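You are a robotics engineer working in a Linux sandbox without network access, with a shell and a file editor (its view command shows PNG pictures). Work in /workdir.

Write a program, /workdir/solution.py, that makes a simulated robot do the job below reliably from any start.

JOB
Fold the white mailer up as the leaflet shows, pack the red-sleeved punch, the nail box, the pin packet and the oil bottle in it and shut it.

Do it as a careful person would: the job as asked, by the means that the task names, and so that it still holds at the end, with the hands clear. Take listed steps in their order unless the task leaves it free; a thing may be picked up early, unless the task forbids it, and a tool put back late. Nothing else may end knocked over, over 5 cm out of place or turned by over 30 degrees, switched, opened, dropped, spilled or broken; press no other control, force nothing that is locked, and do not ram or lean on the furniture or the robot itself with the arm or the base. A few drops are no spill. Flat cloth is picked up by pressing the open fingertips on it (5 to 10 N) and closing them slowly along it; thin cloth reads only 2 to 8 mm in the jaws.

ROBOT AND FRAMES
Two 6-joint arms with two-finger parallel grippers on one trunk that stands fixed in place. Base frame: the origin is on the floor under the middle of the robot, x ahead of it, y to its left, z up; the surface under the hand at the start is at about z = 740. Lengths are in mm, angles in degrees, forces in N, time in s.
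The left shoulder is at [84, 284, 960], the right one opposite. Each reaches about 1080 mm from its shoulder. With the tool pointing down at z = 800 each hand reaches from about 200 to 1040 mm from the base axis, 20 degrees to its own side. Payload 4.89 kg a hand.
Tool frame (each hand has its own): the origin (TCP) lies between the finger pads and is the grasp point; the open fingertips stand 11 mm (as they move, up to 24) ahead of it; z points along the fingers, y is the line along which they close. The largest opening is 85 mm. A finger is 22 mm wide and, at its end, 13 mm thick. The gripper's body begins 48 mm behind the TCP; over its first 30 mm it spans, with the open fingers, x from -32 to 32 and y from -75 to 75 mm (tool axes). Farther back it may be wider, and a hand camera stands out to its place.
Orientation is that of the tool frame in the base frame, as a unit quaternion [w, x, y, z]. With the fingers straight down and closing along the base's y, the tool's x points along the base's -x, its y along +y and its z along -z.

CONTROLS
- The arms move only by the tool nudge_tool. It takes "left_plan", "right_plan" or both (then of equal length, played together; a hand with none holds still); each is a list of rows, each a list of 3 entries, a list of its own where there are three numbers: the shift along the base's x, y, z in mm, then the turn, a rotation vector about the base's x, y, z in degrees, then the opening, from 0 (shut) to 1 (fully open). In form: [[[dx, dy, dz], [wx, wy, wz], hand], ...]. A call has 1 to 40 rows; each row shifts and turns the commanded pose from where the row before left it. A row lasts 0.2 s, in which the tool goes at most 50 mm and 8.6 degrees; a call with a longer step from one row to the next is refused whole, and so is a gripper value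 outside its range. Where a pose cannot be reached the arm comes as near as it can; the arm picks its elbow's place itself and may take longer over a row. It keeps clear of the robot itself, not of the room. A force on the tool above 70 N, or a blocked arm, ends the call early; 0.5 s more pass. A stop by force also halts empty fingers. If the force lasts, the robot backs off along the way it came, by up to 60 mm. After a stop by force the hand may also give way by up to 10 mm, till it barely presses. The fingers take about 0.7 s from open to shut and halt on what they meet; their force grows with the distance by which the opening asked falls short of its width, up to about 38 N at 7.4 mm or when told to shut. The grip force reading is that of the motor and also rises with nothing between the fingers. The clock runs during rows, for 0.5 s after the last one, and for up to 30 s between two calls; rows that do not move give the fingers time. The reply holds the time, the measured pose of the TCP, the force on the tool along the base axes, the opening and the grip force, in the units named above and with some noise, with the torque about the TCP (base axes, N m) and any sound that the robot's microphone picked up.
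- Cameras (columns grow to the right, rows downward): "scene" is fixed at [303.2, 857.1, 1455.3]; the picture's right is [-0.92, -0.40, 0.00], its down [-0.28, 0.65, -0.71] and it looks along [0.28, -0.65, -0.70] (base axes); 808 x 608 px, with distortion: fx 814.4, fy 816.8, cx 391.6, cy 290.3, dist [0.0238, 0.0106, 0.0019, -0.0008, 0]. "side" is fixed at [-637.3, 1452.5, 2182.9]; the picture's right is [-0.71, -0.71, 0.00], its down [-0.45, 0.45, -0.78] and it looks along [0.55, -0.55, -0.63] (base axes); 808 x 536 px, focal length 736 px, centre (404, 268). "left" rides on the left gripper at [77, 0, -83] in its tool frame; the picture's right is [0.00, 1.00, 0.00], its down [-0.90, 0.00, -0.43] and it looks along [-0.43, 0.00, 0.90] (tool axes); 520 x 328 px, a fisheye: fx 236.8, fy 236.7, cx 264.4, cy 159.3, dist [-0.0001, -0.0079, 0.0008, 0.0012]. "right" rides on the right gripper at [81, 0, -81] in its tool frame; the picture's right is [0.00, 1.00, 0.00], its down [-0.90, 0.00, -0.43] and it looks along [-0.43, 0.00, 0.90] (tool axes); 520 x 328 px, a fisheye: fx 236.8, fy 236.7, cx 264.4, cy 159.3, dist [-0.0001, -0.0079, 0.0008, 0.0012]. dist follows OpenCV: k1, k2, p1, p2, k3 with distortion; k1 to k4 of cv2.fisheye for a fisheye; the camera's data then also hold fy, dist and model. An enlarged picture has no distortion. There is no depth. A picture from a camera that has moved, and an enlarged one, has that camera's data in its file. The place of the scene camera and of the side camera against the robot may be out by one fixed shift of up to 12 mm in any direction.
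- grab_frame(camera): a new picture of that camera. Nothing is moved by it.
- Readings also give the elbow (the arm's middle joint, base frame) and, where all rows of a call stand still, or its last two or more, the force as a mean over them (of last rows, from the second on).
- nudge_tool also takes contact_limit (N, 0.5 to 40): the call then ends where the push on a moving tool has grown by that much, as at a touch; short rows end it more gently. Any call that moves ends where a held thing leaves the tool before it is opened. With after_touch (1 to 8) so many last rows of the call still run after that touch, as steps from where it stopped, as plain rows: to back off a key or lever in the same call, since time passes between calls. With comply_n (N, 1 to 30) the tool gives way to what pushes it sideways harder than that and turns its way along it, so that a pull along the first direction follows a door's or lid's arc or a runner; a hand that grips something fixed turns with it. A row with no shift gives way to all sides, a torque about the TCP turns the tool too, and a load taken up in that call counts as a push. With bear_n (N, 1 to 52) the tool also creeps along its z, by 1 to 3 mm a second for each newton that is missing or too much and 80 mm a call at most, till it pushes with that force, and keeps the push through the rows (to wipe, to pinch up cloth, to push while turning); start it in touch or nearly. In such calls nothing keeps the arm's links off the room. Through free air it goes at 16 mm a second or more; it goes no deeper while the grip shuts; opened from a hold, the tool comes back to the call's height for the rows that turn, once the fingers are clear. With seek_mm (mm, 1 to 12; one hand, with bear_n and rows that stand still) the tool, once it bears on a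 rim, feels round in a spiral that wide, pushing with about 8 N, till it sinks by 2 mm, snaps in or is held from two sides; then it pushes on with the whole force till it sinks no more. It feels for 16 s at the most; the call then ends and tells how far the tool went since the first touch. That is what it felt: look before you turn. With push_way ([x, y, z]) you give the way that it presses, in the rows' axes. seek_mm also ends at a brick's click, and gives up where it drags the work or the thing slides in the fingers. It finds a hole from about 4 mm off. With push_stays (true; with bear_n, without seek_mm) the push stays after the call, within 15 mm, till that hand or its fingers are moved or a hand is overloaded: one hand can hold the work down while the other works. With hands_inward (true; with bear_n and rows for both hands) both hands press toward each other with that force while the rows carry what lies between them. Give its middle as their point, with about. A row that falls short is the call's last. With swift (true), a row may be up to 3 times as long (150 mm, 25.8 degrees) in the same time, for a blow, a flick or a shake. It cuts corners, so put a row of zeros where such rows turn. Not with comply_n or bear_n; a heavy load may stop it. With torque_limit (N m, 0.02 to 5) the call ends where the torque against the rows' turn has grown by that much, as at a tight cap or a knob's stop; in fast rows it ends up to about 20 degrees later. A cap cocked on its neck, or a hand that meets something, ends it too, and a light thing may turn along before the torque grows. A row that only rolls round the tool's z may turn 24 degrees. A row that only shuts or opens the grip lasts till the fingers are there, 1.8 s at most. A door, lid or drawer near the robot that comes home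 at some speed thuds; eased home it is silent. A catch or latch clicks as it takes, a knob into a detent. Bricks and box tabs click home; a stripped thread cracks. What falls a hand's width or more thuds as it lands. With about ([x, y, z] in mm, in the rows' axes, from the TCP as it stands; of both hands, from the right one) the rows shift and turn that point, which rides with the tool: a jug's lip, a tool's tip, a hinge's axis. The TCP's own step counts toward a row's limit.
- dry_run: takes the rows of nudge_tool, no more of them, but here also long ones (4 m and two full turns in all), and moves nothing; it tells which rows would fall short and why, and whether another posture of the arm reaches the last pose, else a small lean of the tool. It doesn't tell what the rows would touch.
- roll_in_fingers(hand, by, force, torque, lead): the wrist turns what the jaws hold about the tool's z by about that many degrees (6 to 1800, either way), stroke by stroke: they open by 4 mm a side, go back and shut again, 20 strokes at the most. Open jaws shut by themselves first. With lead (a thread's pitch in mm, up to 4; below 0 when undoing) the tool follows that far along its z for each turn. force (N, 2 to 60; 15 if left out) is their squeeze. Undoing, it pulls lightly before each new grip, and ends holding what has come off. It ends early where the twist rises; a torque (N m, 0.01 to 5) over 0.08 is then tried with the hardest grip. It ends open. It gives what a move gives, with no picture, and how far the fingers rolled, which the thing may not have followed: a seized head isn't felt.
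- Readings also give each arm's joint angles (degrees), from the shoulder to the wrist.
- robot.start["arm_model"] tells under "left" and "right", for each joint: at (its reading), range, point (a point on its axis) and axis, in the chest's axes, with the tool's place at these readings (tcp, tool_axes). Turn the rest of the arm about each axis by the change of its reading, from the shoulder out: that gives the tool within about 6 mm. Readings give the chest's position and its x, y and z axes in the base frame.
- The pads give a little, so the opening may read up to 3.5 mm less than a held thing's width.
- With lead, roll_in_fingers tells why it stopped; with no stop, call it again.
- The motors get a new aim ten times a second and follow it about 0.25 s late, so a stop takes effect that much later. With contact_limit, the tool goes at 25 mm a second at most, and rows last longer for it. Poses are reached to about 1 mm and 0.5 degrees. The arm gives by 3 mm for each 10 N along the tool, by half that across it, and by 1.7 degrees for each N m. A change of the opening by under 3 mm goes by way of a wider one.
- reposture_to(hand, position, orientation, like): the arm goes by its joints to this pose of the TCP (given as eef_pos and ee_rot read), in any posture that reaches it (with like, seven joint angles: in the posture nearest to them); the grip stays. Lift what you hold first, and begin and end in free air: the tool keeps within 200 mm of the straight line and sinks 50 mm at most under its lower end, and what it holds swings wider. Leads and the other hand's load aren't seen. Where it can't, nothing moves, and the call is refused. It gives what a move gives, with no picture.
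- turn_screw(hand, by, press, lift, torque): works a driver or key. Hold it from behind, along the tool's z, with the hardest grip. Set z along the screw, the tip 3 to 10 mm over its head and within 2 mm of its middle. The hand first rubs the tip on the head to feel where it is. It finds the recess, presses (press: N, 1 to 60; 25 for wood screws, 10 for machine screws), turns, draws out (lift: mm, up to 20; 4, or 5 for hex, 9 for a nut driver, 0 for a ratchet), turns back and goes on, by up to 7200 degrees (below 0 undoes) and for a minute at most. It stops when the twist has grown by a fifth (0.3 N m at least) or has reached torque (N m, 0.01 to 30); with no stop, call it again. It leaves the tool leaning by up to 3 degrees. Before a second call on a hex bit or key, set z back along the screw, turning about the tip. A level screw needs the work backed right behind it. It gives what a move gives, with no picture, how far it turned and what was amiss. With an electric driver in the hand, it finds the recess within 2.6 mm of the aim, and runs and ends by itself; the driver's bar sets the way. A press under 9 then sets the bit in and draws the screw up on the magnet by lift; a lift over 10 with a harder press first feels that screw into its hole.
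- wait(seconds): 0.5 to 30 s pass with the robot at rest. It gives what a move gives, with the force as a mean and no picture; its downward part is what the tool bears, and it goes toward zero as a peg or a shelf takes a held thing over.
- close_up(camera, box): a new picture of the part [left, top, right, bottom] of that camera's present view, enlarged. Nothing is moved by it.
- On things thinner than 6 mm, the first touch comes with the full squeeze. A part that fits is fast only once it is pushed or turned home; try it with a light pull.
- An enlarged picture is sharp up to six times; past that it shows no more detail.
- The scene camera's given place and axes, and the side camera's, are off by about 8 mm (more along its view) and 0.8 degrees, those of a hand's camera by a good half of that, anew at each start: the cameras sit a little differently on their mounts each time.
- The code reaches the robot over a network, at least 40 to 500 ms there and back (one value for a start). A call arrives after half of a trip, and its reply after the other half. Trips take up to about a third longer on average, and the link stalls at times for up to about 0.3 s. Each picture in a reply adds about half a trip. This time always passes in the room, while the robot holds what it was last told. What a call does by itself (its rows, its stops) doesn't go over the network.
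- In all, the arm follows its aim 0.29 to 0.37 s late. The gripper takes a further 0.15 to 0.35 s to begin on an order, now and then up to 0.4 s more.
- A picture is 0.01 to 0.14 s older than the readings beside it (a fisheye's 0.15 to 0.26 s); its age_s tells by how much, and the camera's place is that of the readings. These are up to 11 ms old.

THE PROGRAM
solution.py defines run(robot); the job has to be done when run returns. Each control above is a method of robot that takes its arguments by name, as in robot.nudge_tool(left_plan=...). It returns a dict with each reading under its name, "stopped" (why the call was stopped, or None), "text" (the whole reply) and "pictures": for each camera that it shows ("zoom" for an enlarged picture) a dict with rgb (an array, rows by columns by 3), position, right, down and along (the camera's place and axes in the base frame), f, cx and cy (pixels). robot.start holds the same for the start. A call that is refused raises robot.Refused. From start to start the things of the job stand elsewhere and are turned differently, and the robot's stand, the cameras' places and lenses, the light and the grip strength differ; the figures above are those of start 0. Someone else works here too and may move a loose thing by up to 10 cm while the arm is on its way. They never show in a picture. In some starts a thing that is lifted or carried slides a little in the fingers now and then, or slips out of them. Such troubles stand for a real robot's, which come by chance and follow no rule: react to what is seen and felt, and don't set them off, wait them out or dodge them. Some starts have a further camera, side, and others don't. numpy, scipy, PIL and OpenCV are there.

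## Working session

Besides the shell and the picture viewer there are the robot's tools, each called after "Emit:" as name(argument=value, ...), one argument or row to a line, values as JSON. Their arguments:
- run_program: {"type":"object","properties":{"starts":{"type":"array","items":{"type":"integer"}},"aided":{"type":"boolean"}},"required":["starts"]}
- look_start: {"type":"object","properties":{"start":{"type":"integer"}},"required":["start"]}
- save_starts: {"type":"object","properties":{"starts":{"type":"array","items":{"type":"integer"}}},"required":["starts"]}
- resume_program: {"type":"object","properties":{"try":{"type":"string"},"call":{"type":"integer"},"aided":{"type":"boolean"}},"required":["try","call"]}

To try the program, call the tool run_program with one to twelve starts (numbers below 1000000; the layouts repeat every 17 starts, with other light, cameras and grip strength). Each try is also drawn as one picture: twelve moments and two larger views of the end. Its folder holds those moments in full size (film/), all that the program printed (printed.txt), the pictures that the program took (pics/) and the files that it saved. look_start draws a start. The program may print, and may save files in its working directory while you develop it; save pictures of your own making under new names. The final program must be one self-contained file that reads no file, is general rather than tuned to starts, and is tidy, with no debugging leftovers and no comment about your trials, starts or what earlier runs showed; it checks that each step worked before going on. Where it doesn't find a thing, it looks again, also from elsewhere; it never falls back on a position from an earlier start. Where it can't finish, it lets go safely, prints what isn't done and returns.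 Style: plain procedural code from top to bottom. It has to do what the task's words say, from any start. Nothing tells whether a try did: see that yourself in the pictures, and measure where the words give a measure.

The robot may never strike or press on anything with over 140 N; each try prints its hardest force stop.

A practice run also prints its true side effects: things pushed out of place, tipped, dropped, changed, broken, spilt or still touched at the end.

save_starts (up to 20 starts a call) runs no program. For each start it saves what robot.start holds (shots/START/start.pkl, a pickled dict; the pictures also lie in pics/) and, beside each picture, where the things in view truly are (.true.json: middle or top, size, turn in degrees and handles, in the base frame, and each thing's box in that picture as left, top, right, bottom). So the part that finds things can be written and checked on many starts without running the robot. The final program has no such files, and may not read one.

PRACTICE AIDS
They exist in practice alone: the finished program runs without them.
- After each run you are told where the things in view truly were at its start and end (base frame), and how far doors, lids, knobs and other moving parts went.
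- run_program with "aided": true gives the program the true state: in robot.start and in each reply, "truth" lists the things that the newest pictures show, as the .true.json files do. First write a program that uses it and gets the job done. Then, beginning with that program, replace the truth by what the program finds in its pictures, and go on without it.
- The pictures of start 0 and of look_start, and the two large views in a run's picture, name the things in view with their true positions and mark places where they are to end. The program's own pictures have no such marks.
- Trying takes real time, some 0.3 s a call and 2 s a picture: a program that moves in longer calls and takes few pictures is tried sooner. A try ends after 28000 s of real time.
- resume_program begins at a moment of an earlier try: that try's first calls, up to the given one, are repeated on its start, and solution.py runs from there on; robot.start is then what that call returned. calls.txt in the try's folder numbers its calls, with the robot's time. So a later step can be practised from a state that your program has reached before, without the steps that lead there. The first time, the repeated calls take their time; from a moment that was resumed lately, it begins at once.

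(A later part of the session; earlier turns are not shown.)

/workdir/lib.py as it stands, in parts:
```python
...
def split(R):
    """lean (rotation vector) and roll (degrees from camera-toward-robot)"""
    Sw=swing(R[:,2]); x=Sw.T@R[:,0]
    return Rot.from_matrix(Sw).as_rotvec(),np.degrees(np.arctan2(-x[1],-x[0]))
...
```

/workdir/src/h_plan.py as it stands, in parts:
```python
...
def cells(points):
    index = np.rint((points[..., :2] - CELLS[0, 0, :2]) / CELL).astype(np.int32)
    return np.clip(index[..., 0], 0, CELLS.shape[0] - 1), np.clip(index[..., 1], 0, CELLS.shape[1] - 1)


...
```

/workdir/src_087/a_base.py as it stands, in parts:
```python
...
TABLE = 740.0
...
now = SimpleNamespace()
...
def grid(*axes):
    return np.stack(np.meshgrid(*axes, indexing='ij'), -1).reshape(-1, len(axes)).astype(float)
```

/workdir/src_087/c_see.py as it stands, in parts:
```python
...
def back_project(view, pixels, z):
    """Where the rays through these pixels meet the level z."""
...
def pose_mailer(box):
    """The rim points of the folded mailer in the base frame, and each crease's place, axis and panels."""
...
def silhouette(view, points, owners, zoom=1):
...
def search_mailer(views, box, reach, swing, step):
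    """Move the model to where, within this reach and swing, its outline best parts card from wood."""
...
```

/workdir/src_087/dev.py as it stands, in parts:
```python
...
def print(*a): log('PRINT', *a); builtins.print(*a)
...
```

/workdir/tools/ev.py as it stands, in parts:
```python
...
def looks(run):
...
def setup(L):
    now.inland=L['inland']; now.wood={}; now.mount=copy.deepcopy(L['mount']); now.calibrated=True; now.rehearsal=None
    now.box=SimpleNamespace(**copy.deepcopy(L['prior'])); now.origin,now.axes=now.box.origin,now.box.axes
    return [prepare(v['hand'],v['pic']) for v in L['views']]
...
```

Emit:
run_program(
  starts=[10,15,27,32,35,41],
  aided=true,
)

```text
start 10: the program ran to its end; ended at 254 s after 126 calls; force stops 1, the hardest at 70 N; side effects: set box leaflet does not stay where it was left; picture: runs/088_start10/film.png
truly, at the start (base frame, mm): white mailer middle [650.0, -16.0, 743.0], turned -44.0 degrees; red-sleeved punch middle [500.0, -309.0, 762.0], turned 8.0 degrees; white mailer inside top [653.0, -13.0, 745.0], turned -44.0 degrees; nail box middle [463.0, 291.0, 751.0], turned 98.0 degrees; pin packet middle [528.0, 397.0, 749.0], turned -179.0 degrees; oil bottle middle [644.0, 333.0, 749.0], turned -32.0 degrees; white mailer right front ear middle [682.0, -171.0, 745.0], turned to -0.0 degrees (shut 90.0, open 0.0); white mailer right wall top middle [774.0, -137.0, 744.0], turned to -0.5 degrees (shut 90.0, open 0.0); white mailer right inner wall middle [798.0, -160.0, 743.0], turned to -0.1 degrees (shut 90.0, open 0.0); white mailer right outer wall middle [750.0, -113.0, 744.0], turned to -1.5 degrees (shut 90.0, open 0.0); white mailer front wall middle [588.0, -80.0, 743.0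], turned to 0.1 degrees (shut 90.0, open 0.0); punch rest middle [500.0, -308.0, 745.0], turned 8.0 degrees; white mailer right back ear middle [805.0, -44.0, 745.0], turned to -0.3 degrees (shut 90.0, open 0.0); leaflet middle [844.0, 379.0, 873.0], turned -91.0 degrees; white mailer left lid wing middle [689.0, 195.0, 742.0], turned to -0.0 degrees (shut 90.0, open 0.0); white mailer back wall middle [713.0, 48.0, 743.0], turned to 0.2 degrees (shut 90.0, open 0.0)
truly, at the end (base frame, mm): white mailer middle [709.0, -47.0, 742.0], turned 0.0 degrees; red-sleeved punch middle [500.0, -309.0, 762.0], turned 8.0 degrees; white mailer inside top [709.0, -43.0, 744.0], turned 0.0 degrees; nail box middle [421.0, 69.0, 751.0], turned -165.0 degrees; pin packet middle [415.0, 108.0, 749.0], turned -165.0 degrees; oil bottle middle [499.0, 132.0, 749.0], turned 15.0 degrees; leaflet middle [401.0, 225.0, 876.0], turned 15.0 degrees; white mailer left lid wing middle [589.0, 131.0, 747.0], turned to -4.9 degrees (shut 90.0, open 0.0); punch rest middle [500.0, -308.0, 745.0], turned 8.0 degrees; white mailer left front ear middle [578.0, -136.0, 741.0], turned to 0.0 degrees (shut 90.0, open 0.0); white mailer left inner wall middle [503.0, -47.0, 742.0], turned to 0.3 degrees (shut 90.0, open 0.0); white mailer left wall top middle [536.0, -47.0, 742.0], turned to 0.3 degrees (shut 90.0, open 0.0); white mailer left outer wall middle [570.0, -47.0, 742.0], turned to 0.7 degrees (shut 90.0, open 0.0); white mailer tuck flap middle [709.0, 213.0, 760.0], turned to 3.9 degrees (shut 90.0, open 0.0); white mailer left back ear middle [578.0, 41.0, 742.0], turned to -0.0 degrees (shut 90.0, open 0.0); white mailer lid middle [709.0, 130.0, 750.0], turned to 4.0 degrees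 (shut 90.0, open 0.0)
truly, parts that move: white mailer right front ear turns from 90 (shut) to 0 (open) degrees: -0 at the start, -0 to -0 on the way, -0 at the end; white mailer right wall top turns from 90 (shut) to 0 (open) degrees: -0.5 at the start, -0.5 to -0.5 on the way, -0.5 at the end; white mailer right inner wall turns from 90 (shut) to 0 (open) degrees: -0.1 at the start, -0.1 to -0.1 on the way, -0.1 at the end; white mailer right outer wall turns from 90 (shut) to 0 (open) degrees: -1.5 at the start, -1.5 to -1.5 on the way, -1.5 at the end; white mailer front wall turns from 90 (shut) to 0 (open) degrees: 0.1 at the start, 0.1 to 0.1 on the way, 0.1 at the end; white mailer right back ear turns from 90 (shut) to 0 (open) degrees: -0.3 at the start, -0.3 to -0.3 on the way, -0.3 at the end; white mailer left lid wing turns from 90 (shut) to 0 (open) degrees: -0 at the start, -0 to -0 on the way, -0 at the end; white mailer back wall turns from 90 (shut) to 0 (open) degrees: 0.2 at the start, 0.2 to 0.2 on the way, 0.2 at the end
strip_blank: the right hand missed the leaflet
slide_blank_off: stopped in row 6 (left hand): the force on the tool passed its limit at 70 N (the readings are from after the stop); the commanded pose is now the measured one
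Stopped because the pin packet was not found. Not done: folding the mailer, packing the punch, packing the nail box, packing the pin packet, packing the oil bottle, shutting the lid.

start 15: the program ran to its end; ended at 1031 s after 359 calls; force stops 0; side effects: none; picture: runs/088_start15/film.png
truly, at the start (base frame, mm): white mailer middle [673.0, -43.0, 743.0], turned -116.0 degrees; red-sleeved punch middle [755.0, -332.0, 762.0], turned 172.0 degrees; white mailer inside top [676.0, -45.0, 745.0], turned -116.0 degrees; nail box middle [452.0, 122.0, 751.0], turned -111.0 degrees; pin packet middle [527.0, 29.0, 749.0], turned 101.0 degrees; oil bottle middle [641.0, 225.0, 749.0], turned 2.0 degrees; leaflet middle [861.0, 334.0, 873.0], turned -89.0 degrees; white mailer right inner wall middle [581.0, -228.0, 743.0], turned to -0.0 degrees (shut 90.0, open 0.0); white mailer left inner wall middle [764.0, 142.0, 744.0], turned to 0.9 degrees (shut 90.0, open 0.0); white mailer right wall top middle [596.0, -198.0, 743.0], turned to -0.1 degrees (shut 90.0, open 0.0); white mailer left wall top middle [750.0, 112.0, 743.0], turned to -0.0 degrees (shut 90.0, open 0.0); white mailer left front ear middle [652.0, 114.0, 742.0], turned to 0.3 degrees (shut 90.0, open 0.0); white mailer right outer wall middle [611.0, -168.0, 743.0], turned to -0.0 degrees (shut 90.0, open 0.0); white mailer left outer wall middle [734.0, 82.0, 743.0], turned to -0.0 degrees (shut 90.0, open 0.0); white mailer right back ear middle [693.0, -200.0, 745.0], turned to -0.0 degrees (shut 90.0, open 0.0); white mailer right front ear middle [536.0, -121.0, 742.0], turned to 0.1 degrees (shut 90.0, open 0.0)
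truly, at the end (base frame, mm): white mailer middle [582.0, -17.0, 741.0], turned -93.0 degrees; red-sleeved punch middle [542.0, -20.0, 758.0], turned -93.0 degrees; white mailer inside top [586.0, -18.0, 743.0], turned -93.0 degrees; nail box middle [601.0, 47.0, 754.0], turned -3.0 degrees; pin packet middle [605.0, -5.0, 752.0], turned 174.0 degrees; oil bottle middle [598.0, -60.0, 752.0], turned -2.0 degrees; white mailer back wall middle [640.0, -20.0, 772.0], turned to 91.3 degrees (shut 90.0, open 0.0); white mailer left back ear middle [619.0, 86.0, 770.0], turned to 89.5 degrees (shut 90.0, open 0.0); white mailer lid middle [582.0, -17.0, 800.0], turned to 91.0 degrees (shut 90.0, open 0.0); white mailer left wall top middle [587.0, 88.0, 802.0], turned to 93.8 degrees (shut 90.0, open 0.0); white mailer left lid wing middle [587.0, 80.0, 778.0], turned to 89.0 degrees (shut 90.0, open 0.0); white mailer left inner wall middle [587.0, 84.0, 772.0], turned to 85.6 degrees (shut 90.0, open 0.0); white mailer left outer wall middle [587.0, 91.0, 772.0], turned to 89.6 degrees (shut 90.0, open 0.0); white mailer right back ear middle [609.0, -124.0, 770.0], turned to 89.5 degrees (shut 90.0, open 0.0); white mailer right wall top middle [577.0, -123.0, 802.0], turned to 94.9 degrees (shut 90.0, open 0.0); white mailer right lid wing middle [577.0, -115.0, 778.0], turned to 88.0 degrees (shut 90.0, open 0.0)
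truly, parts that move: white mailer right inner wall turns from 90 (shut) to 0 (open) degrees: -0 at the start, -0 to -0 on the way, -0 at the end; white mailer left inner wall turns from 90 (shut) to 0 (open) degrees: 0.9 at the start, 0.9 to 0.9 on the way, 0.9 at the end; white mailer right wall top turns from 90 (shut) to 0 (open) degrees: -0.1 at the start, -0.1 to -0.1 on the way, -0.1 at the end; white mailer left wall top turns from 90 (shut) to 0 (open) degrees: -0 at the start, -0 to -0 on the way, -0 at the end; white mailer left front ear turns from 90 (shut) to 0 (open) degrees: 0.3 at the start, 0.3 to 0.3 on the way, 0.3 at the end; white mailer right outer wall turns from 90 (shut) to 0 (open) degrees: -0 at the start, -0 to -0 on the way, -0 at the end; white mailer left outer wall turns from 90 (shut) to 0 (open) degrees: -0 at the start, -0 to -0 on the way, -0 at the end; white mailer right back ear turns from 90 (shut) to 0 (open) degrees: -0 at the start, -0 to -0 on the way, -0 at the end
The mailer is folded, packed and shut.

start 27: the program ran to its end; ended at 1027 s after 357 calls; force stops 0; side effects: none; picture: runs/088_start27/film.png
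truly, at the start (base frame, mm): white mailer middle [650.0, -16.0, 743.0], turned -44.0 degrees; red-sleeved punch middle [500.0, -309.0, 762.0], turned 8.0 degrees; white mailer inside top [653.0, -13.0, 745.0], turned -44.0 degrees; nail box middle [463.0, 291.0, 751.0], turned 98.0 degrees; pin packet middle [528.0, 397.0, 749.0], turned -179.0 degrees; oil bottle middle [644.0, 333.0, 749.0], turned -32.0 degrees; leaflet middle [844.0, 379.0, 873.0], turned -91.0 degrees; white mailer front wall middle [588.0, -80.0, 743.0], turned to 0.1 degrees (shut 90.0, open 0.0); white mailer right front ear middle [682.0, -171.0, 745.0], turned to -0.0 degrees (shut 90.0, open 0.0); white mailer left lid wing middle [689.0, 195.0, 742.0], turned to -0.0 degrees (shut 90.0, open 0.0); white mailer left front ear middle [495.0, 12.0, 742.0], turned to 0.9 degrees (shut 90.0, open 0.0); punch rest middle [500.0, -308.0, 745.0], turned 8.0 degrees; white mailer right outer wall middle [749.0, -113.0, 744.0], turned to -1.5 degrees (shut 90.0, open 0.0); white mailer left back ear middle [618.0, 139.0, 742.0], turned to 0.7 degrees (shut 90.0, open 0.0); white mailer left outer wall middle [550.0, 81.0, 742.0], turned to 0.8 degrees (shut 90.0, open 0.0); white mailer right wall top middle [774.0, -137.0, 744.0], turned to -0.5 degrees (shut 90.0, open 0.0)
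truly, at the end (base frame, mm): white mailer middle [589.0, 31.0, 741.0], turned -91.0 degrees; red-sleeved punch middle [550.0, 34.0, 758.0], turned 89.0 degrees; white mailer inside top [593.0, 31.0, 743.0], turned -91.0 degrees; nail box middle [603.0, 97.0, 754.0], turned 179.0 degrees; pin packet middle [608.0, 46.0, 752.0], turned 176.0 degrees; oil bottle middle [605.0, -9.0, 752.0], turned -2.0 degrees; white mailer back wall middle [647.0, 30.0, 772.0], turned to 91.3 degrees (shut 90.0, open 0.0); white mailer left back ear middle [624.0, 136.0, 770.0], turned to 89.5 degrees (shut 90.0, open 0.0); white mailer left wall top middle [592.0, 137.0, 803.0], turned to 87.8 degrees (shut 90.0, open 0.0); white mailer lid middle [589.0, 31.0, 800.0], turned to 91.0 degrees (shut 90.0, open 0.0); white mailer left lid wing middle [592.0, 129.0, 778.0], turned to 89.0 degrees (shut 90.0, open 0.0); white mailer left inner wall middle [591.0, 133.0, 773.0], turned to 91.5 degrees (shut 90.0, open 0.0); white mailer left outer wall middle [592.0, 140.0, 772.0], turned to 89.5 degrees (shut 90.0, open 0.0); white mailer right back ear middle [618.0, -74.0, 770.0], turned to 89.5 degrees (shut 90.0, open 0.0); white mailer right wall top middle [586.0, -74.0, 803.0], turned to 88.4 degrees (shut 90.0, open 0.0); white mailer left front ear middle [556.0, 137.0, 773.0], turned to 89.5 degrees (shut 90.0, open 0.0)
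truly, parts that move: white mailer front wall turns from 90 (shut) to 0 (open) degrees: 0.1 at the start, 0.1 to 0.1 on the way, 0.1 at the end; white mailer right front ear turns from 90 (shut) to 0 (open) degrees: -0 at the start, -0 to -0 on the way, -0 at the end; white mailer left lid wing turns from 90 (shut) to 0 (open) degrees: -0 at the start, -0 to -0 on the way, -0 at the end; white mailer left front ear turns from 90 (shut) to 0 (open) degrees: 0.9 at the start, 0.9 to 0.9 on the way, 0.9 at the end; white mailer right outer wall turns from 90 (shut) to 0 (open) degrees: -1.5 at the start, -1.5 to -1.5 on the way, -1.5 at the end; white mailer left back ear turns from 90 (shut) to 0 (open) degrees: 0.7 at the start, 0.7 to 0.7 on the way, 0.7 at the end; white mailer left outer wall turns from 90 (shut) to 0 (open) degrees: 0.8 at the start, 0.8 to 0.8 on the way, 0.8 at the end; white mailer right wall top turns from 90 (shut) to 0 (open) degrees: -0.5 at the start, -0.5 to -0.5 on the way, -0.5 at the end
The mailer is folded, packed and shut.

start 32: the program ran to its end; ended at 1151 s after 375 calls; force stops 0; side effects: none; picture: runs/088_start32/film.png
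truly, at the start (base frame, mm): white mailer middle [673.0, -43.0, 743.0], turned -116.0 degrees; red-sleeved punch middle [755.0, -332.0, 762.0], turned 172.0 degrees; white mailer inside top [676.0, -45.0, 745.0], turned -116.0 degrees; nail box middle [452.0, 122.0, 751.0], turned -111.0 degrees; pin packet middle [527.0, 29.0, 749.0], turned 101.0 degrees; oil bottle middle [641.0, 225.0, 749.0], turned 1.0 degrees; leaflet middle [861.0, 334.0, 873.0], turned -89.0 degrees; white mailer right inner wall middle [581.0, -228.0, 743.0], turned to -0.0 degrees (shut 90.0, open 0.0); white mailer right wall top middle [596.0, -198.0, 743.0], turned to -0.1 degrees (shut 90.0, open 0.0); white mailer right front ear middle [535.0, -122.0, 742.0], turned to 0.1 degrees (shut 90.0, open 0.0); white mailer right outer wall middle [611.0, -168.0, 743.0], turned to -0.0 degrees (shut 90.0, open 0.0); white mailer left inner wall middle [764.0, 141.0, 744.0], turned to 0.8 degrees (shut 90.0, open 0.0); white mailer right back ear middle [693.0, -200.0, 745.0], turned to -0.0 degrees (shut 90.0, open 0.0); white mailer left front ear middle [652.0, 113.0, 742.0], turned to 0.3 degrees (shut 90.0, open 0.0); white mailer left wall top middle [750.0, 112.0, 743.0], turned to -0.0 degrees (shut 90.0, open 0.0); white mailer front wall middle [593.0, -4.0, 742.0], turned to 1.5 degrees (shut 90.0, open 0.0)
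truly, at the end (base frame, mm): white mailer middle [575.0, -18.0, 741.0], turned -92.0 degrees; red-sleeved punch middle [539.0, -22.0, 759.0], turned -91.0 degrees; white mailer inside top [579.0, -18.0, 743.0], turned -92.0 degrees; nail box middle [597.0, 45.0, 754.0], turned -2.0 degrees; pin packet middle [598.0, -4.0, 752.0], turned 174.0 degrees; oil bottle middle [592.0, -60.0, 752.0], turned -2.0 degrees; white mailer back wall middle [634.0, -20.0, 772.0], turned to 91.3 degrees (shut 90.0, open 0.0); white mailer left back ear middle [611.0, 86.0, 770.0], turned to 89.5 degrees (shut 90.0, open 0.0); white mailer lid middle [576.0, -18.0, 800.0], turned to 91.0 degrees (shut 90.0, open 0.0); white mailer left wall top middle [579.0, 87.0, 803.0], turned to 87.9 degrees (shut 90.0, open 0.0); white mailer left lid wing middle [579.0, 80.0, 778.0], turned to 89.0 degrees (shut 90.0, open 0.0); white mailer left inner wall middle [579.0, 84.0, 773.0], turned to 91.4 degrees (shut 90.0, open 0.0); white mailer left outer wall middle [579.0, 91.0, 772.0], turned to 89.5 degrees (shut 90.0, open 0.0); white mailer right back ear middle [604.0, -124.0, 770.0], turned to 89.5 degrees (shut 90.0, open 0.0); white mailer right wall top middle [572.0, -123.0, 803.0], turned to 89.8 degrees (shut 90.0, open 0.0); white mailer right lid wing middle [572.0, -115.0, 778.0], turned to 89.0 degrees (shut 90.0, open 0.0)
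truly, parts that move: white mailer right inner wall turns from 90 (shut) to 0 (open) degrees: -0 at the start, -0 to -0 on the way, -0 at the end; white mailer right wall top turns from 90 (shut) to 0 (open) degrees: -0.1 at the start, -0.1 to -0.1 on the way, -0.1 at the end; white mailer right front ear turns from 90 (shut) to 0 (open) degrees: 0.1 at the start, 0.1 to 0.1 on the way, 0.1 at the end; white mailer right outer wall turns from 90 (shut) to 0 (open) degrees: -0 at the start, -0 to -0 on the way, -0 at the end; white mailer left inner wall turns from 90 (shut) to 0 (open) degrees: 0.8 at the start, 0.8 to 0.8 on the way, 0.8 at the end; white mailer right back ear turns from 90 (shut) to 0 (open) degrees: -0 at the start, -0 to -0 on the way, -0 at the end; white mailer left front ear turns from 90 (shut) to 0 (open) degrees: 0.3 at the start, 0.3 to 0.3 on the way, 0.3 at the end; white mailer left wall top turns from 90 (shut) to 0 (open) degrees: -0 at the start, -0 to -0 on the way, -0 at the end
The mailer is folded, packed and shut.

start 35: the program ran to its end; ended at 995 s after 350 calls; force stops 0; side effects: none; picture: runs/088_start35/film.png
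truly, at the start (base frame, mm): white mailer middle [602.0, 94.0, 746.0], turned -121.0 degrees; red-sleeved punch middle [618.0, -274.0, 762.0], turned -29.0 degrees; white mailer inside top [606.0, 92.0, 748.0], turned -121.0 degrees; nail box middle [431.0, 204.0, 751.0], turned 145.0 degrees; pin packet middle [575.0, 490.0, 749.0], turned -137.0 degrees; oil bottle middle [489.0, 351.0, 749.0], turned 92.0 degrees; white mailer left front ear middle [594.0, 251.0, 742.0], turned to 0.3 degrees (shut 90.0, open 0.0); white mailer left inner wall middle [708.0, 271.0, 746.0], turned to 1.4 degrees (shut 90.0, open 0.0); white mailer left wall top middle [691.0, 242.0, 745.0], turned to 0.9 degrees (shut 90.0, open 0.0); leaflet middle [780.0, 513.0, 873.0], turned -92.0 degrees; white mailer left outer wall middle [674.0, 213.0, 746.0], turned to -0.8 degrees (shut 90.0, open 0.0); white mailer right back ear middle [611.0, -64.0, 750.0], turned to -0.0 degrees (shut 90.0, open 0.0); white mailer right lid wing middle [694.0, -100.0, 749.0], turned to -0.0 degrees (shut 90.0, open 0.0); white mailer front wall middle [526.0, 139.0, 742.0], turned to 2.6 degrees (shut 90.0, open 0.0); white mailer right inner wall middle [497.0, -83.0, 745.0], turned to 0.2 degrees (shut 90.0, open 0.0); white mailer right wall top middle [514.0, -55.0, 745.0], turned to 0.1 degrees (shut 90.0, open 0.0)
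truly, at the end (base frame, mm): white mailer middle [611.0, 78.0, 741.0], turned -89.0 degrees; red-sleeved punch middle [571.0, 78.0, 758.0], turned 91.0 degrees; white mailer inside top [615.0, 78.0, 743.0], turned -89.0 degrees; nail box middle [623.0, 144.0, 754.0], turned -179.0 degrees; pin packet middle [629.0, 94.0, 752.0], turned 177.0 degrees; oil bottle middle [627.0, 38.0, 752.0], turned 2.0 degrees; white mailer left wall top middle [609.0, 183.0, 803.0], turned to 85.9 degrees (shut 90.0, open 0.0); white mailer left back ear middle [641.0, 183.0, 770.0], turned to 89.5 degrees (shut 90.0, open 0.0); white mailer left lid wing middle [609.0, 175.0, 778.0], turned to 89.0 degrees (shut 90.0, open 0.0); white mailer left inner wall middle [609.0, 179.0, 773.0], turned to 93.5 degrees (shut 90.0, open 0.0); white mailer left outer wall middle [609.0, 186.0, 772.0], turned to 89.6 degrees (shut 90.0, open 0.0); white mailer back wall middle [669.0, 79.0, 772.0], turned to 91.3 degrees (shut 90.0, open 0.0); white mailer lid middle [611.0, 78.0, 800.0], turned to 91.0 degrees (shut 90.0, open 0.0); white mailer left front ear middle [574.0, 183.0, 773.0], turned to 89.5 degrees (shut 90.0, open 0.0); white mailer tuck flap middle [554.0, 77.0, 771.0], turned to 88.4 degrees (shut 90.0, open 0.0); white mailer front wall middle [549.0, 77.0, 772.0], turned to 85.4 degrees (shut 90.0, open 0.0)
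truly, parts that move: white mailer left front ear turns from 90 (shut) to 0 (open) degrees: 0.3 at the start, 0.3 to 0.3 on the way, 0.3 at the end; white mailer left inner wall turns from 90 (shut) to 0 (open) degrees: 1.4 at the start, 1.4 to 1.4 on the way, 1.4 at the end; white mailer left wall top turns from 90 (shut) to 0 (open) degrees: 0.9 at the start, 0.9 to 0.9 on the way, 0.9 at the end; white mailer left outer wall turns from 90 (shut) to 0 (open) degrees: -0.8 at the start, -0.8 to -0.8 on the way, -0.8 at the end; white mailer right back ear turns from 90 (shut) to 0 (open) degrees: -0 at the start, -0 to -0 on the way, -0 at the end; white mailer right lid wing turns from 90 (shut) to 0 (open) degrees: -0 at the start, -0 to -0 on the way, -0 at the end; white mailer front wall turns from 90 (shut) to 0 (open) degrees: 2.6 at the start, 2.6 to 2.6 on the way, 2.6 at the end; white mailer right inner wall turns from 90 (shut) to 0 (open) degrees: 0.2 at the start, 0.2 to 0.2 on the way, 0.2 at the end
The mailer is folded, packed and shut.

start 41: the program ran to its end; ended at 509 s after 189 calls; force stops 0; side effects: none; picture: runs/088_start41/film.png
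truly, at the start (base frame, mm): white mailer middle [716.0, -136.0, 749.0], turned -27.0 degrees; red-sleeved punch middle [681.0, -409.0, 762.0], turned -45.0 degrees; white mailer inside top [717.0, -133.0, 751.0], turned -27.0 degrees; nail box middle [522.0, 158.0, 751.0], turned 0.0 degrees; pin packet middle [633.0, 157.0, 749.0], turned -138.0 degrees; oil bottle middle [448.0, 82.0, 749.0], turned 87.0 degrees; punch rest middle [682.0, -408.0, 745.0], turned -45.0 degrees; white mailer front wall middle [676.0, -216.0, 750.0], turned to 0.0 degrees (shut 90.0, open 0.0); white mailer right front ear middle [793.0, -274.0, 758.0], turned to -0.0 degrees (shut 90.0, open 0.0); white mailer left front ear middle [559.0, -156.0, 742.0], turned to 2.8 degrees (shut 90.0, open 0.0); white mailer right outer wall middle [840.0, -199.0, 758.0], turned to -1.3 degrees (shut 90.0, open 0.0); white mailer right wall top middle [870.0, -214.0, 760.0], turned to -0.0 degrees (shut 90.0, open 0.0); white mailer right inner wall middle [899.0, -229.0, 761.0], turned to -0.0 degrees (shut 90.0, open 0.0); white mailer left lid wing middle [689.0, 77.0, 742.0], turned to 3.5 degrees (shut 90.0, open 0.0); white mailer left outer wall middle [592.0, -74.0, 742.0], turned to 3.2 degrees (shut 90.0, open 0.0); white mailer left back ear middle [638.0, 1.0, 742.0], turned to 3.1 degrees (shut 90.0, open 0.0)
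truly, at the end (base frame, mm): white mailer middle [576.0, -16.0, 741.0], turned -88.0 degrees; red-sleeved punch middle [681.0, -409.0, 762.0], turned -45.0 degrees; white mailer inside top [580.0, -16.0, 743.0], turned -88.0 degrees; nail box middle [475.0, 329.0, 751.0], turned 60.0 degrees; pin packet middle [683.0, 241.0, 749.0], turned 120.0 degrees; oil bottle middle [640.0, 321.0, 749.0], turned -90.0 degrees; white mailer left lid wing middle [647.0, 105.0, 860.0], turned to 1.1 degrees (shut 90.0, open 0.0); white mailer right lid wing middle [654.0, -133.0, 860.0], turned to 0.0 degrees (shut 90.0, open 0.0); white mailer tuck flap middle [661.0, -14.0, 943.0], turned to 1.0 degrees (shut 90.0, open 0.0); white mailer lid middle [651.0, -14.0, 859.0], turned to 1.0 degrees (shut 90.0, open 0.0); white mailer right front ear middle [516.0, -149.0, 770.0], turned to -7.6 degrees (shut 90.0, open 0.0); white mailer left front ear middle [508.0, 113.0, 770.0], turned to -7.6 degrees (shut 90.0, open 0.0); white mailer left back ear middle [640.0, 117.0, 770.0], turned to -9.0 degrees (shut 90.0, open 0.0); white mailer right back ear middle [647.0, -145.0, 770.0], turned to -9.0 degrees (shut 90.0, open 0.0); white mailer left inner wall middle [570.0, 190.0, 742.0], turned to 0.5 degrees (shut 90.0, open 0.0); white mailer left wall top middle [571.0, 157.0, 742.0], turned to -0.5 degrees (shut 90.0, open 0.0)
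truly, parts that move: white mailer front wall turns from 90 (shut) to 0 (open) degrees: 0 at the start, 0 to 0 on the way, 0 at the end; white mailer right front ear turns from 90 (shut) to 0 (open) degrees: -0 at the start, -0 to -0 on the way, -0 at the end; white mailer left front ear turns from 90 (shut) to 0 (open) degrees: 2.8 at the start, 2.8 to 2.8 on the way, 2.8 at the end; white mailer right outer wall turns from 90 (shut) to 0 (open) degrees: -1.3 at the start, -1.3 to -1.3 on the way, -1.3 at the end; white mailer right wall top turns from 90 (shut) to 0 (open) degrees: -0 at the start, -0 to -0 on the way, -0 at the end; white mailer right inner wall turns from 90 (shut) to 0 (open) degrees: -0 at the start, -0 to -0 on the way, -0 at the end; white mailer left lid wing turns from 90 (shut) to 0 (open) degrees: 3.5 at the start, 3.5 to 3.5 on the way, 3.5 at the end; white mailer left outer wall turns from 90 (shut) to 0 (open) degrees: 3.2 at the start, 3.2 to 3.2 on the way, 3.2 at the end
slide_blank_off: the right hand missed the slots
Stopped because not folded far enough: front. Not done: folding the mailer, packing the punch, packing the nail box, packing the pin packet, packing the oil bottle, shutting the lid.
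```

```bash
cd /workdir; for s in 10 41; do echo == $s; cut -c1-200 runs/088_start$s/log.txt | head -50; done
```

```text
== 10
0 0s find at 648,-18 -44.3 err 0.5,-2.8,7.5 -0.3  [0.99 2.5]
0 0s leaflet 741,179 -2.3 pinched 35 true 744,171 -1.0
1 9s R 775,110,815 0,0,0 64.0 L 683,293,909 -0,-0,-1 M 659,-5,744 -43.0 lid:779,126,745 leaf:845,393,873
2 15s R 783,222,816 1,-1,2 3.8 L 683,293,909 -0,0,-0 M 662,-1,746 -41.0 lid:779,132,747 leaf:844,398,874
3 16s R 783,221,820 -1,1,-0 3.3 L 683,293,909 0,0,1 M 664,-3,750 -41.0 lid:781,131,753 leaf:842,398,877
4 18s R 783,221,820 1,-1,1 3.3 L 713,279,810 -0,-0,-0 M 668,-5,750 -40.0 lid:783,130,753 leaf:842,397,877
5 20s R 782,220,820 -1,1,-4 3.3 L 726,274,769 -0,1,0 M 676,-6,749 -39.0 lid:787,132,752 leaf:841,398,878
6 22s    * strip_blank:1515 row 3 (left hand): the force on the tool changed by as much as was as
6 22s R 783,220,820 0,1,-3 3.3 L 728,272,769 -1,0,-1 M 681,-8,750 -38.0 lid:789,133,752 leaf:841,398,877
7 23s R 782,220,820 2,-2,0 3.3 L 726,269,768 -1,0,3 M 686,-9,751 -36.0 lid:791,134,753 leaf:841,398,877
8 25s R 782,222,820 1,0,-3 3.3 L 727,261,770 -1,0,1 M 693,-10,753 -35.0 lid:795,136,755 leaf:841,399,878
9 26s R 782,222,820 1,-0,-1 3.3 L 728,257,770 -1,0,1 M 695,-10,753 -35.0 lid:796,136,756 leaf:841,399,878
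10 28s R 783,221,820 1,-3,-1 3.3 L 728,249,769 -0,3,4 M 698,-13,753 -34.0 left:528,103,742 lid:798,134,755 leaf:841,398,878
11 30s R 784,221,821 2,4,-4 3.3 L 727,244,774 -10,-0,19 M 701,-13,754 -33.0 left:529,100,742 lid:798,135,756 leaf:841,398,878
12 31s R 785,220,820 2,-2,-5 3.3 L 727,237,774 -7,-1,17 M 704,-14,753 -33.0 left:531,97,742 lid:800,135,756 leaf:842,398,877
13 33s R 785,220,820 1,-0,-5 3.3 L 726,233,773 1,0,2 M 707,-15,753 -32.0 left:533,94,742 lid:801,136,756 leaf:842,399,877
14 34s R 784,220,821 2,-2,-2 3.3 L 726,225,774 -6,-1,18 M 711,-16,754 -31.0 left:535,90,742 lid:803,136,756 leaf:841,399,878
15 36s R 784,220,821 -1,1,-7 3.3 L 727,219,773 -4,1,9 M 713,-17,754 -31.0 left:536,88,742 lid:803,136,755 leaf:841,399,877
16 37s R 783,222,820 4,2,-4 3.3 L 726,214,772 -3,0,11 M 714,-17,753 -30.0 left:536,86,742 lid:803,136,754 leaf:842,398,876
17 39s R 784,222,820 4,1,1 3.5 L 725,209,772 -3,1,8 M 714,-18,752 -30.0 left:536,85,742 lid:802,136,753 leaf:842,398,875
18 40s R 784,220,821 -4,-1,-4 3.2 L 725,202,774 -6,3,14 M 714,-18,753 -30.0 left:536,84,742 lid:803,135,755 leaf:841,398,876
19 42s R 783,220,820 4,-2,-2 3.5 L 724,196,772 -7,2,10 M 715,-19,751 -29.0 left:536,82,742 lid:802,135,752 leaf:842,397,875
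20 43s R 783,221,821 2,-0,-0 3.5 L 724,191,772 -3,0,6 M 715,-20,752 -30.0 left:536,82,742 lid:803,135,754 leaf:842,398,875
21 45s R 782,223,822 3,-2,6 3.5 L 726,184,772 3,1,3 M 715,-17,751 -29.0 left:535,83,742 lid:801,138,752 leaf:842,400,874
22 47s R 784,222,822 1,-3,5 3.5 L 682,243,910 0,1,1 M 714,-18,752 -30.0 lid:802,136,753 leaf:842,401,875
23 48s R 782,221,819 6,-2,8 3.5 L 682,243,911 -0,-0,0 M 715,-19,751 -29.0 lid:802,136,752 leaf:843,400,874
24 54s R 806,105,969 -0,-1,-0 29.7 L 682,243,910 0,0,0 M 688,-7,748 -35.0 lid:790,138,751 leaf:834,416,875
29 59s find at 643,8 -41.2 err 1.7,-4.9,14.4 -0.2  [0.99 2.7]
29 59s leaflet 723,224 3.0 pinched 20 true 740,205 1.0
30 69s R 764,160,814 -0,-1,-0 64.1 L 656,316,909 0,-1,-0 M 607,43,746 -39.0 lid:720,180,749 leaf:716,490,875
31 75s R 757,269,816 1,0,0 0.1 L 656,316,909 -0,0,-0 M 589,48,745 -37.0 lid:695,190,749 leaf:658,503,875
32 79s R 792,158,970 -0,-0,-0 29.9 L 656,316,909 0,0,0 M 577,31,746 -35.0 lid:678,177,749 leaf:612,492,875
33 79s PRINT strip_blank: the right hand missed the leaflet
39 92s find at 566,-33 -29.4 err -3.2,-3.2,9.9 -0.4  [0.98 2.7]
43 105s leaflet 936,209 -1.5 pinched 0 true 581,175 55.0
70 156s calibrate at 705,61 9.3 err -3.1,-11.5,0.6 0.3  [0.63 0.8] [0.66 0.7] [0.90 0.7] [0.91 0.6] [0.93 0.5]
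74 165s    * go_to:683  the left upper arm leant on something, up to 48 N
76 165s   spot nail box NONE
79 169s   spot pin packet NONE
82 172s   spot oil bottle NONE
85 176s things punch 471,-316 m2.5 h32 err -2.4,-2.4 1 | nail box 387,165 m2.0 h22 err 5.1,-2.7 175 | pin packet 376,206 m2.4 h18 err 5.9,-6.1 174 | oil bottle 460,201 m2.1 h18 err -6.3,-3.3 1
89 191s    * bear:262 row 6 (left hand): the force on the tool passed its limit at 70 N (th
89 191s PRINT slide_blank_off: stopped in row 6 (left hand): the force on the tool passed its limit at 70 N (the readings are from after the stop); the commanded pose is now the measured one
94 202s find at 702,16 0.2 err -5.8,-2.2,0.5 0.2  [0.92 0.7]
98 212s leaflet 921,287 -0.8 pinched 0 true 645,234 101.0
107 228s calibrate at 707,-8 -0.8 err -1.1,7.0,6.9 -0.8 lw=0/-6 [0.94 0.5] [0.95 0.5]
113 237s   spot pin packet NONE
116 241s   spot pin packet NONE
119 245s   spot pin packet NONE
122 249s   spot pin packet NONE
== 41
0 0s find at 713,-140 -26.6 err -0.9,-4.7,4.8 0.4  [0.98 2.7]
0 0s leaflet 756,140 0.0 pinched 10 true 210,-96 90
18 37s calibrate at 759,-95 -18.5 err 0.5,0.4,0.4 0.5  [0.72 0.7] [0.83 0.7] [0.96 0.5]
24 44s things punch 663,-382 m2.7 h32 err -4.2,6.4 1 | nail box 521,158 m2.1 h22 err -1.0,0.4 2 | pin packet 629,159 m3.4 h18 err 1.9,-4.3 -179 | oil bottle 447,74 m2.8 h18 err 2.3,0.2 -1
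29 63s PRINT slide_blank_off: the right hand missed the slots
35 73s find at 756,-92 -20.9 err -3.7,1.8,-7.1 0.1  [0.97 0.8]
35 73s leaflet 744,185 -6.8 pinched 0 true 210,-96 90
44 92s calibrate at 759,-96 -20.9 err 0.1,-0.8,0.0 0.1  [0.98 0.5]
50 100s things punch 663,-387 m2.4 h32 err -1.0,3.1 1 | nail box 522,156 m1.8 h22 err 0.4,-1.6 2 | pin packet 633,154 m2.7 h18 err 1.9,2.7 -178 | oil bottle 447,71 m2.9 h18 err -0.8,0.3 -1
60 134s find at 677,-171 -20.6 err -1.3,0.5,-0.4 0.4  [0.98 0.8]
60 134s leaflet 753,185 -6.0 pinched 0 true 210,-96 90
69 153s calibrate at 679,-172 -20.5 err 0.6,0.2,0.1 0.5  [0.99 0.5]
75 160s things punch 661,-387 m2.3 h32 err -2.8,1.7 0 | nail box 522,159 m1.7 h22 err 0.0,0.6 2 | pin packet 632,155 m3.0 h18 err 1.9,1.0 179 | oil bottle 447,74 m3.1 h18 err 1.5,0.5 -1
75 160s place 570,-20
75 160s place 560,30
75 160s place 590,30
75 160s shift nail box 475,330 60
77 172s   spot nail box 523,157 m1.9 h22 err 0.8,-0.8 1
84 186s shift pin packet 685,240 120
86 191s   spot pin packet 635,157 m3.1 h18 err -1.5,1.4 -179
93 206s shift oil bottle 640,330 90
95 211s   spot oil bottle 446,72 m3.1 h18 err 0.2,1.5 0
105 234s look at 678,-171 -20.5 err -0.8,0.7,-0.1 0.5  [0.99 0.7]
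116 271s look at 570,-20 -89.3 err 0.2,-1.2,0.1 0.7  [0.98 0.7]
134 327s look at 570,-17 -89.3 err 0.1,-1.4,-0.5 -0.3 fr=35/32 ba=30/29 [0.99 0.7]
145 386s    * let_go:286 row 7 (left hand): the held thing left the tool; the commanded pose i
152 396s look at 572,-16 -88.8 err -1.4,-1.0,-0.6 0.2 fr=24/84 ba=82/82 [0.77 0.7] [0.76 0.5]
162 430s look at 573,-16 -88.5 err -0.1,-0.5,-0.8 0.5 fr=56/86 ba=82/82 lfe=1/-6 [0.80 0.7]
175 469s look at 575,-15 -88.4 err -1.3,-0.2,-0.7 0.6 fr=8/86 ba=83/82 lfe=1/-7 rfe=-1/-7 [0.71 0.7] [0.71 0.5]
188 507s look at 575,-15 -88.2 err -1.1,-0.6,-0.8 -0.2 fr=8/86 ba=83/82 lfe=1/-8 rfe=-1/-8 [0.71 0.7] [0.70 0.5]
189 507s PRINT Stopped because not folded far enough: front. Not done: folding the mailer, packing the punch, packing the nail box, packing the pin packet, packing the oil bottle, shutting the lid.
```

View /workdir/runs/088_start41/film.png

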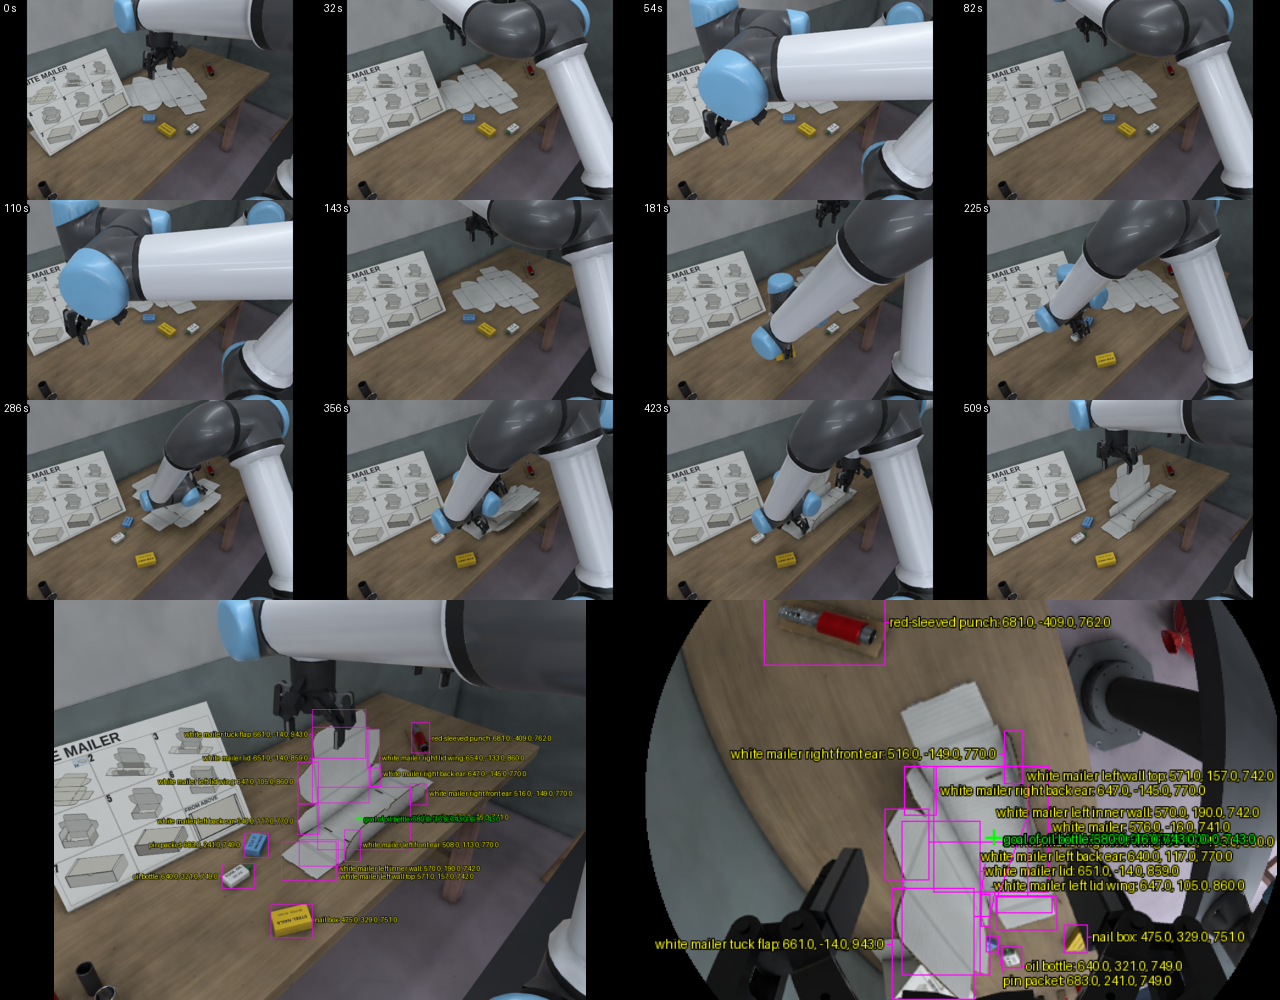

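```bash
cd /workdir; cat tools/ev.py; cat tools/evall.py; python3 tools/ev.py 088_start41
```

```text
"""offline check of look_at_mailer on saved data: tools/ev.py RUN... [-v n]"""
import sys,pickle,glob,time,copy
exec(''.join(open(f).read() for f in sorted(glob.glob('src/[a-i]_*.py'))))
from PIL import Image
TN = {'front': 'front wall', 'back': 'back wall', 'lid': 'lid', 'tuck': 'tuck flap'}
for _s in ('left ', 'right '):
    TN.update({_s + a: _s + b for a, b in (('front ear', 'front ear'), ('back ear', 'back ear'), ('wing', 'lid wing'), ('outer', 'outer wall'), ('top', 'wall top'), ('inner', 'inner wall'))})
ab = lambda n: ''.join(w[0] for w in n.split()) if ' ' in n else n[:2]
def stream(f):
    out=[]
    with open(f,'rb') as h:
        while True:
            try: out.append(pickle.load(h))
            except EOFError: return out
def looks(run):
    for f in sorted(glob.glob(f'runs/{run}*/data.pkl')):
        cur=None; inland=None
        for r in stream(f)+[dict(kind='end')]:
            if r['kind']=='map': inland=r['inland']
            if r['kind']=='view':
                if cur and len(cur['views'])<6 and r['n']-cur['last']<=3: cur['views'].append(r); cur['last']=r['n']
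            else:
                if cur and cur['views']: yield cur
                cur=dict(r,inland=inland,views=[],last=r['n']+1,run=f.split('/')[1]) if r['kind']=='look' else None
def overlay(view,box,z=2):
    im=cv2.resize(view.lens['rgb'],None,fx=z,fy=z,interpolation=cv2.INTER_CUBIC)
    P,Wy,O,_=pose_mailer(box); k,q,n,g=outline_in(view,P,Wy,O); off,f=edge_offsets(view,q,n,2)
    for p,o,ok in zip(q,off,f): cv2.circle(im,tuple(np.rint((p+.5)*z-.5).astype(int)),1,(0,255,0) if ok and abs(o)<1.2 else (255,0,0),-1)
    return im
def setup(L):
    now.inland=L['inland']; now.wood={}; now.mount=copy.deepcopy(L['mount']); now.calibrated=True; now.rehearsal=None
    now.box=SimpleNamespace(**copy.deepcopy(L['prior'])); now.origin,now.axes=now.box.origin,now.box.axes
    return [prepare(v['hand'],v['pic']) for v in L['views']]
def line(L,b):
    T=L['views'][-1]['T']; m=T.get('white mailer')
    if not m: return ' '.join(f"{ab(n)}={b.folds.get(n,0):.0f}" for n in b.folds)
    A=turn(UP,m['yaw']); e=A.T@(b.origin-vec(*m['centre'][:2],TABLE))
    tf={n:T[t]['now'] for n,t in TN.items() if t in T}
    return f"err {e[0]:.1f},{e[1]:.1f} {wrap(heading(b.axes[:,0])-m['yaw']):.1f} "+' '.join(f"{ab(n)}={b.folds.get(n,0):.0f}/{tf[n]:.0f}" for n in tf if n in L['worked'] or abs(b.folds.get(n,0)-tf[n])>6)
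if __name__=='__main__':
    args=sys.argv[1:]; show=None
    if '-v' in args: i=args.index('-v'); show=int(args[i+1]); args=args[:i]
    for run in args:
        for L in looks(run):
            if show and L['n']!=show: continue
            if L['worked']==['left outer']: L['worked'].append('left top')
            V=setup(L); pairs=[V[i:i+2] for i in range(0,len(V),2)]; used=[]; fits=[]
            def look(st):
                used.append(pairs[min(len(used),len(pairs)-1)]); return used[-1]
            ff=fit_mailer
            def fit_mailer(*a,**k):
                r=ff(*a,**k); fits.append(f'[{r[0]:.2f} {r[1]:.1f}]'); return r
            t=time.time()
            try: look_at_mailer(L['worked']); s=''
            except Trouble as e: s='TROUBLE'
            fit_mailer=ff
            print(L['run'],L['n'],line(L,now.box),*fits,s,f'{time.time()-t:.1f}s')
            if show: Image.fromarray(np.hstack([overlay(v,now.box,2)[:,120:920] for v in used[-1]])).save('v/s.png')
"""offline: all saved looks; prints only the poor ones. tools/evall.py RUN... [-k substring of worked]"""
import sys
exec(open('tools/ev.py').read().split("if __name__")[0])
from multiprocessing import Pool
cv2.setNumThreads(1)
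def one(L):
    global look, fit_mailer
    V=setup(L); pairs=[V[i:i+2] for i in range(0,len(V),2)]; used=[]; fits=[]
    def look(st):
        used.append(pairs[min(len(used),len(pairs)-1)]); return used[-1]
    ff=fit_mailer
    def fit_mailer(*a,**k):
        r=ff(*a,**k); fits.append(f'[{r[0]:.2f} {r[1]:.1f}]'); return r
    try: look_at_mailer(L['worked']); s=''
    except Trouble as e: s='TROUBLE'
    fit_mailer=ff
    T=L['views'][-1]['T']; m=T.get('white mailer'); b=now.box
    if not m: return None
    e=np.linalg.norm(b.origin[:2]-m['centre'][:2]); t=L['views'][-1]['t']
    fe=max([abs(b.folds.get(n,0)-T[TN[n]]['now']) for n in L['worked'] if TN[n] in T and T[TN[n]]['t']>t-3]+[0])
    return e,fe,len(fits),f"{L['run']} {L['n']} {line(L,b)} {' '.join(fits)} {s}"
if __name__=='__main__':
    args=sys.argv[1:]; key=None
    if '-k' in args: i=args.index('-k'); key=args[i+1]; args=args[:i]
    R=[]
    with Pool(2) as p:
        for run in args:
            for f in sorted(glob.glob(f'runs/{run}*/data.pkl')):
                R+=[r for r in p.map(one,[L for L in looks(f.split('/')[1]) if key is None or key in ' '.join(L['worked'])],1) if r]
    for e,fe,n,s in R:
        if e>2.7 or fe>11 or n>1: print(s[:170])
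    E=np.array([r[:2] for r in R]); print(len(R),'pos',np.percentile(E[:,0],(50,90,100)).round(1),'fold',np.percentile(E[:,1],(50,90,100)).round(1))
088_start41 102 err -0.8,0.7 0.5  [0.99 0.7]  0.3s
088_start41 113 err -0.0,-1.4 0.6  [0.99 0.7]  0.4s
088_start41 131 err 0.0,-1.3 -0.3 fr=35/32 ba=30/29 [1.00 0.7]  0.7s
088_start41 146 err -1.6,-0.9 0.2 fr=81/84 ba=82/82 lbe=-3/-9 [0.89 0.7]  0.6s
088_start41 159 err -0.1,-0.6 0.5 fr=8/86 ba=83/82 lfe=1/-6 [0.76 0.7] [0.71 0.5]  2.4s
088_start41 169 err -1.2,0.0 0.6 fr=82/86 ba=83/82 lfe=1/-7 [0.94 0.7]  0.7s
088_start41 182 err -1.5,-0.2 -0.2 fr=82/86 ba=83/82 lfe=0/-8 [0.93 0.7]  0.7s
```

```bash
cd /workdir; cat > /tmp/d1.py <<'E'
exec(open('tools/ev.py').read().split("if __name__")[0])
ims=[]
for L in looks('088_start41'):
    if L['n'] not in (146,159): continue
    V=setup(L); print(L['n'],len(V),[v['n'] for v in L['views']],L['worked'],{k:round(v) for k,v in now.box.folds.items() if abs(v)>2})
    views=V[:2]; box=now.box
    search_mailer(views,box,12,4,4)
    def worth_of(view):
        height, breadth = view.wood.shape
        behind = back_project(view, grid(range(height), range(breadth))[:, ::-1], TABLE)
        over_table = now.inland[cells(behind)].reshape(height, breadth) > 10
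        return (view.white | view.grey & over_table) * 1.2 - view.wood * 0.8 - 0.2
    W=[worth_of(v) for v in views]
    for a in (0,8,24,40,56,72,84,96):
        P,_,O,_=pose_mailer(SimpleNamespace(origin=box.origin,axes=box.axes,folds={**box.folds,'front':a}))
        print(a,[round((silhouette(v,P,O)*w).sum()) for v,w in zip(views,W)],end=' | ')
    print()
    if L['n']==159:
        ims=[np.hstack([v.lens['rgb'] for v in views]),np.hstack([np.repeat(((w+1)*127).astype(np.uint8)[...,None],3,2) for w in W])]
Image.fromarray(np.vstack(ims)).save('v/s.png')
E
python3 /tmp/d1.py
```

```text
146 4 [148, 149, 151, 152] ['front', 'back'] {'front': 84, 'back': 85, 'tuck': 2}
0 [17754, 28910] | 8 [17795, 28949] | 24 [18129, 29079] | 40 [18918, 29274] | 56 [20117, 29034] | 72 [21633, 27591] | 84 [22415, 26544] | 96 [22420, 26521] | 
159 2 [161, 162] ['front', 'back'] {'front': 84, 'back': 82, 'lid': 2, 'right back ear': -6, 'left back ear': -5}
0 [18233, 32279] | 8 [18257, 32271] | 24 [18600, 31924] | 40 [19375, 31086] | 56 [20584, 29830] | 72 [22114, 28177] | 84 [23043, 27061] | 96 [23043, 27044] | 
```

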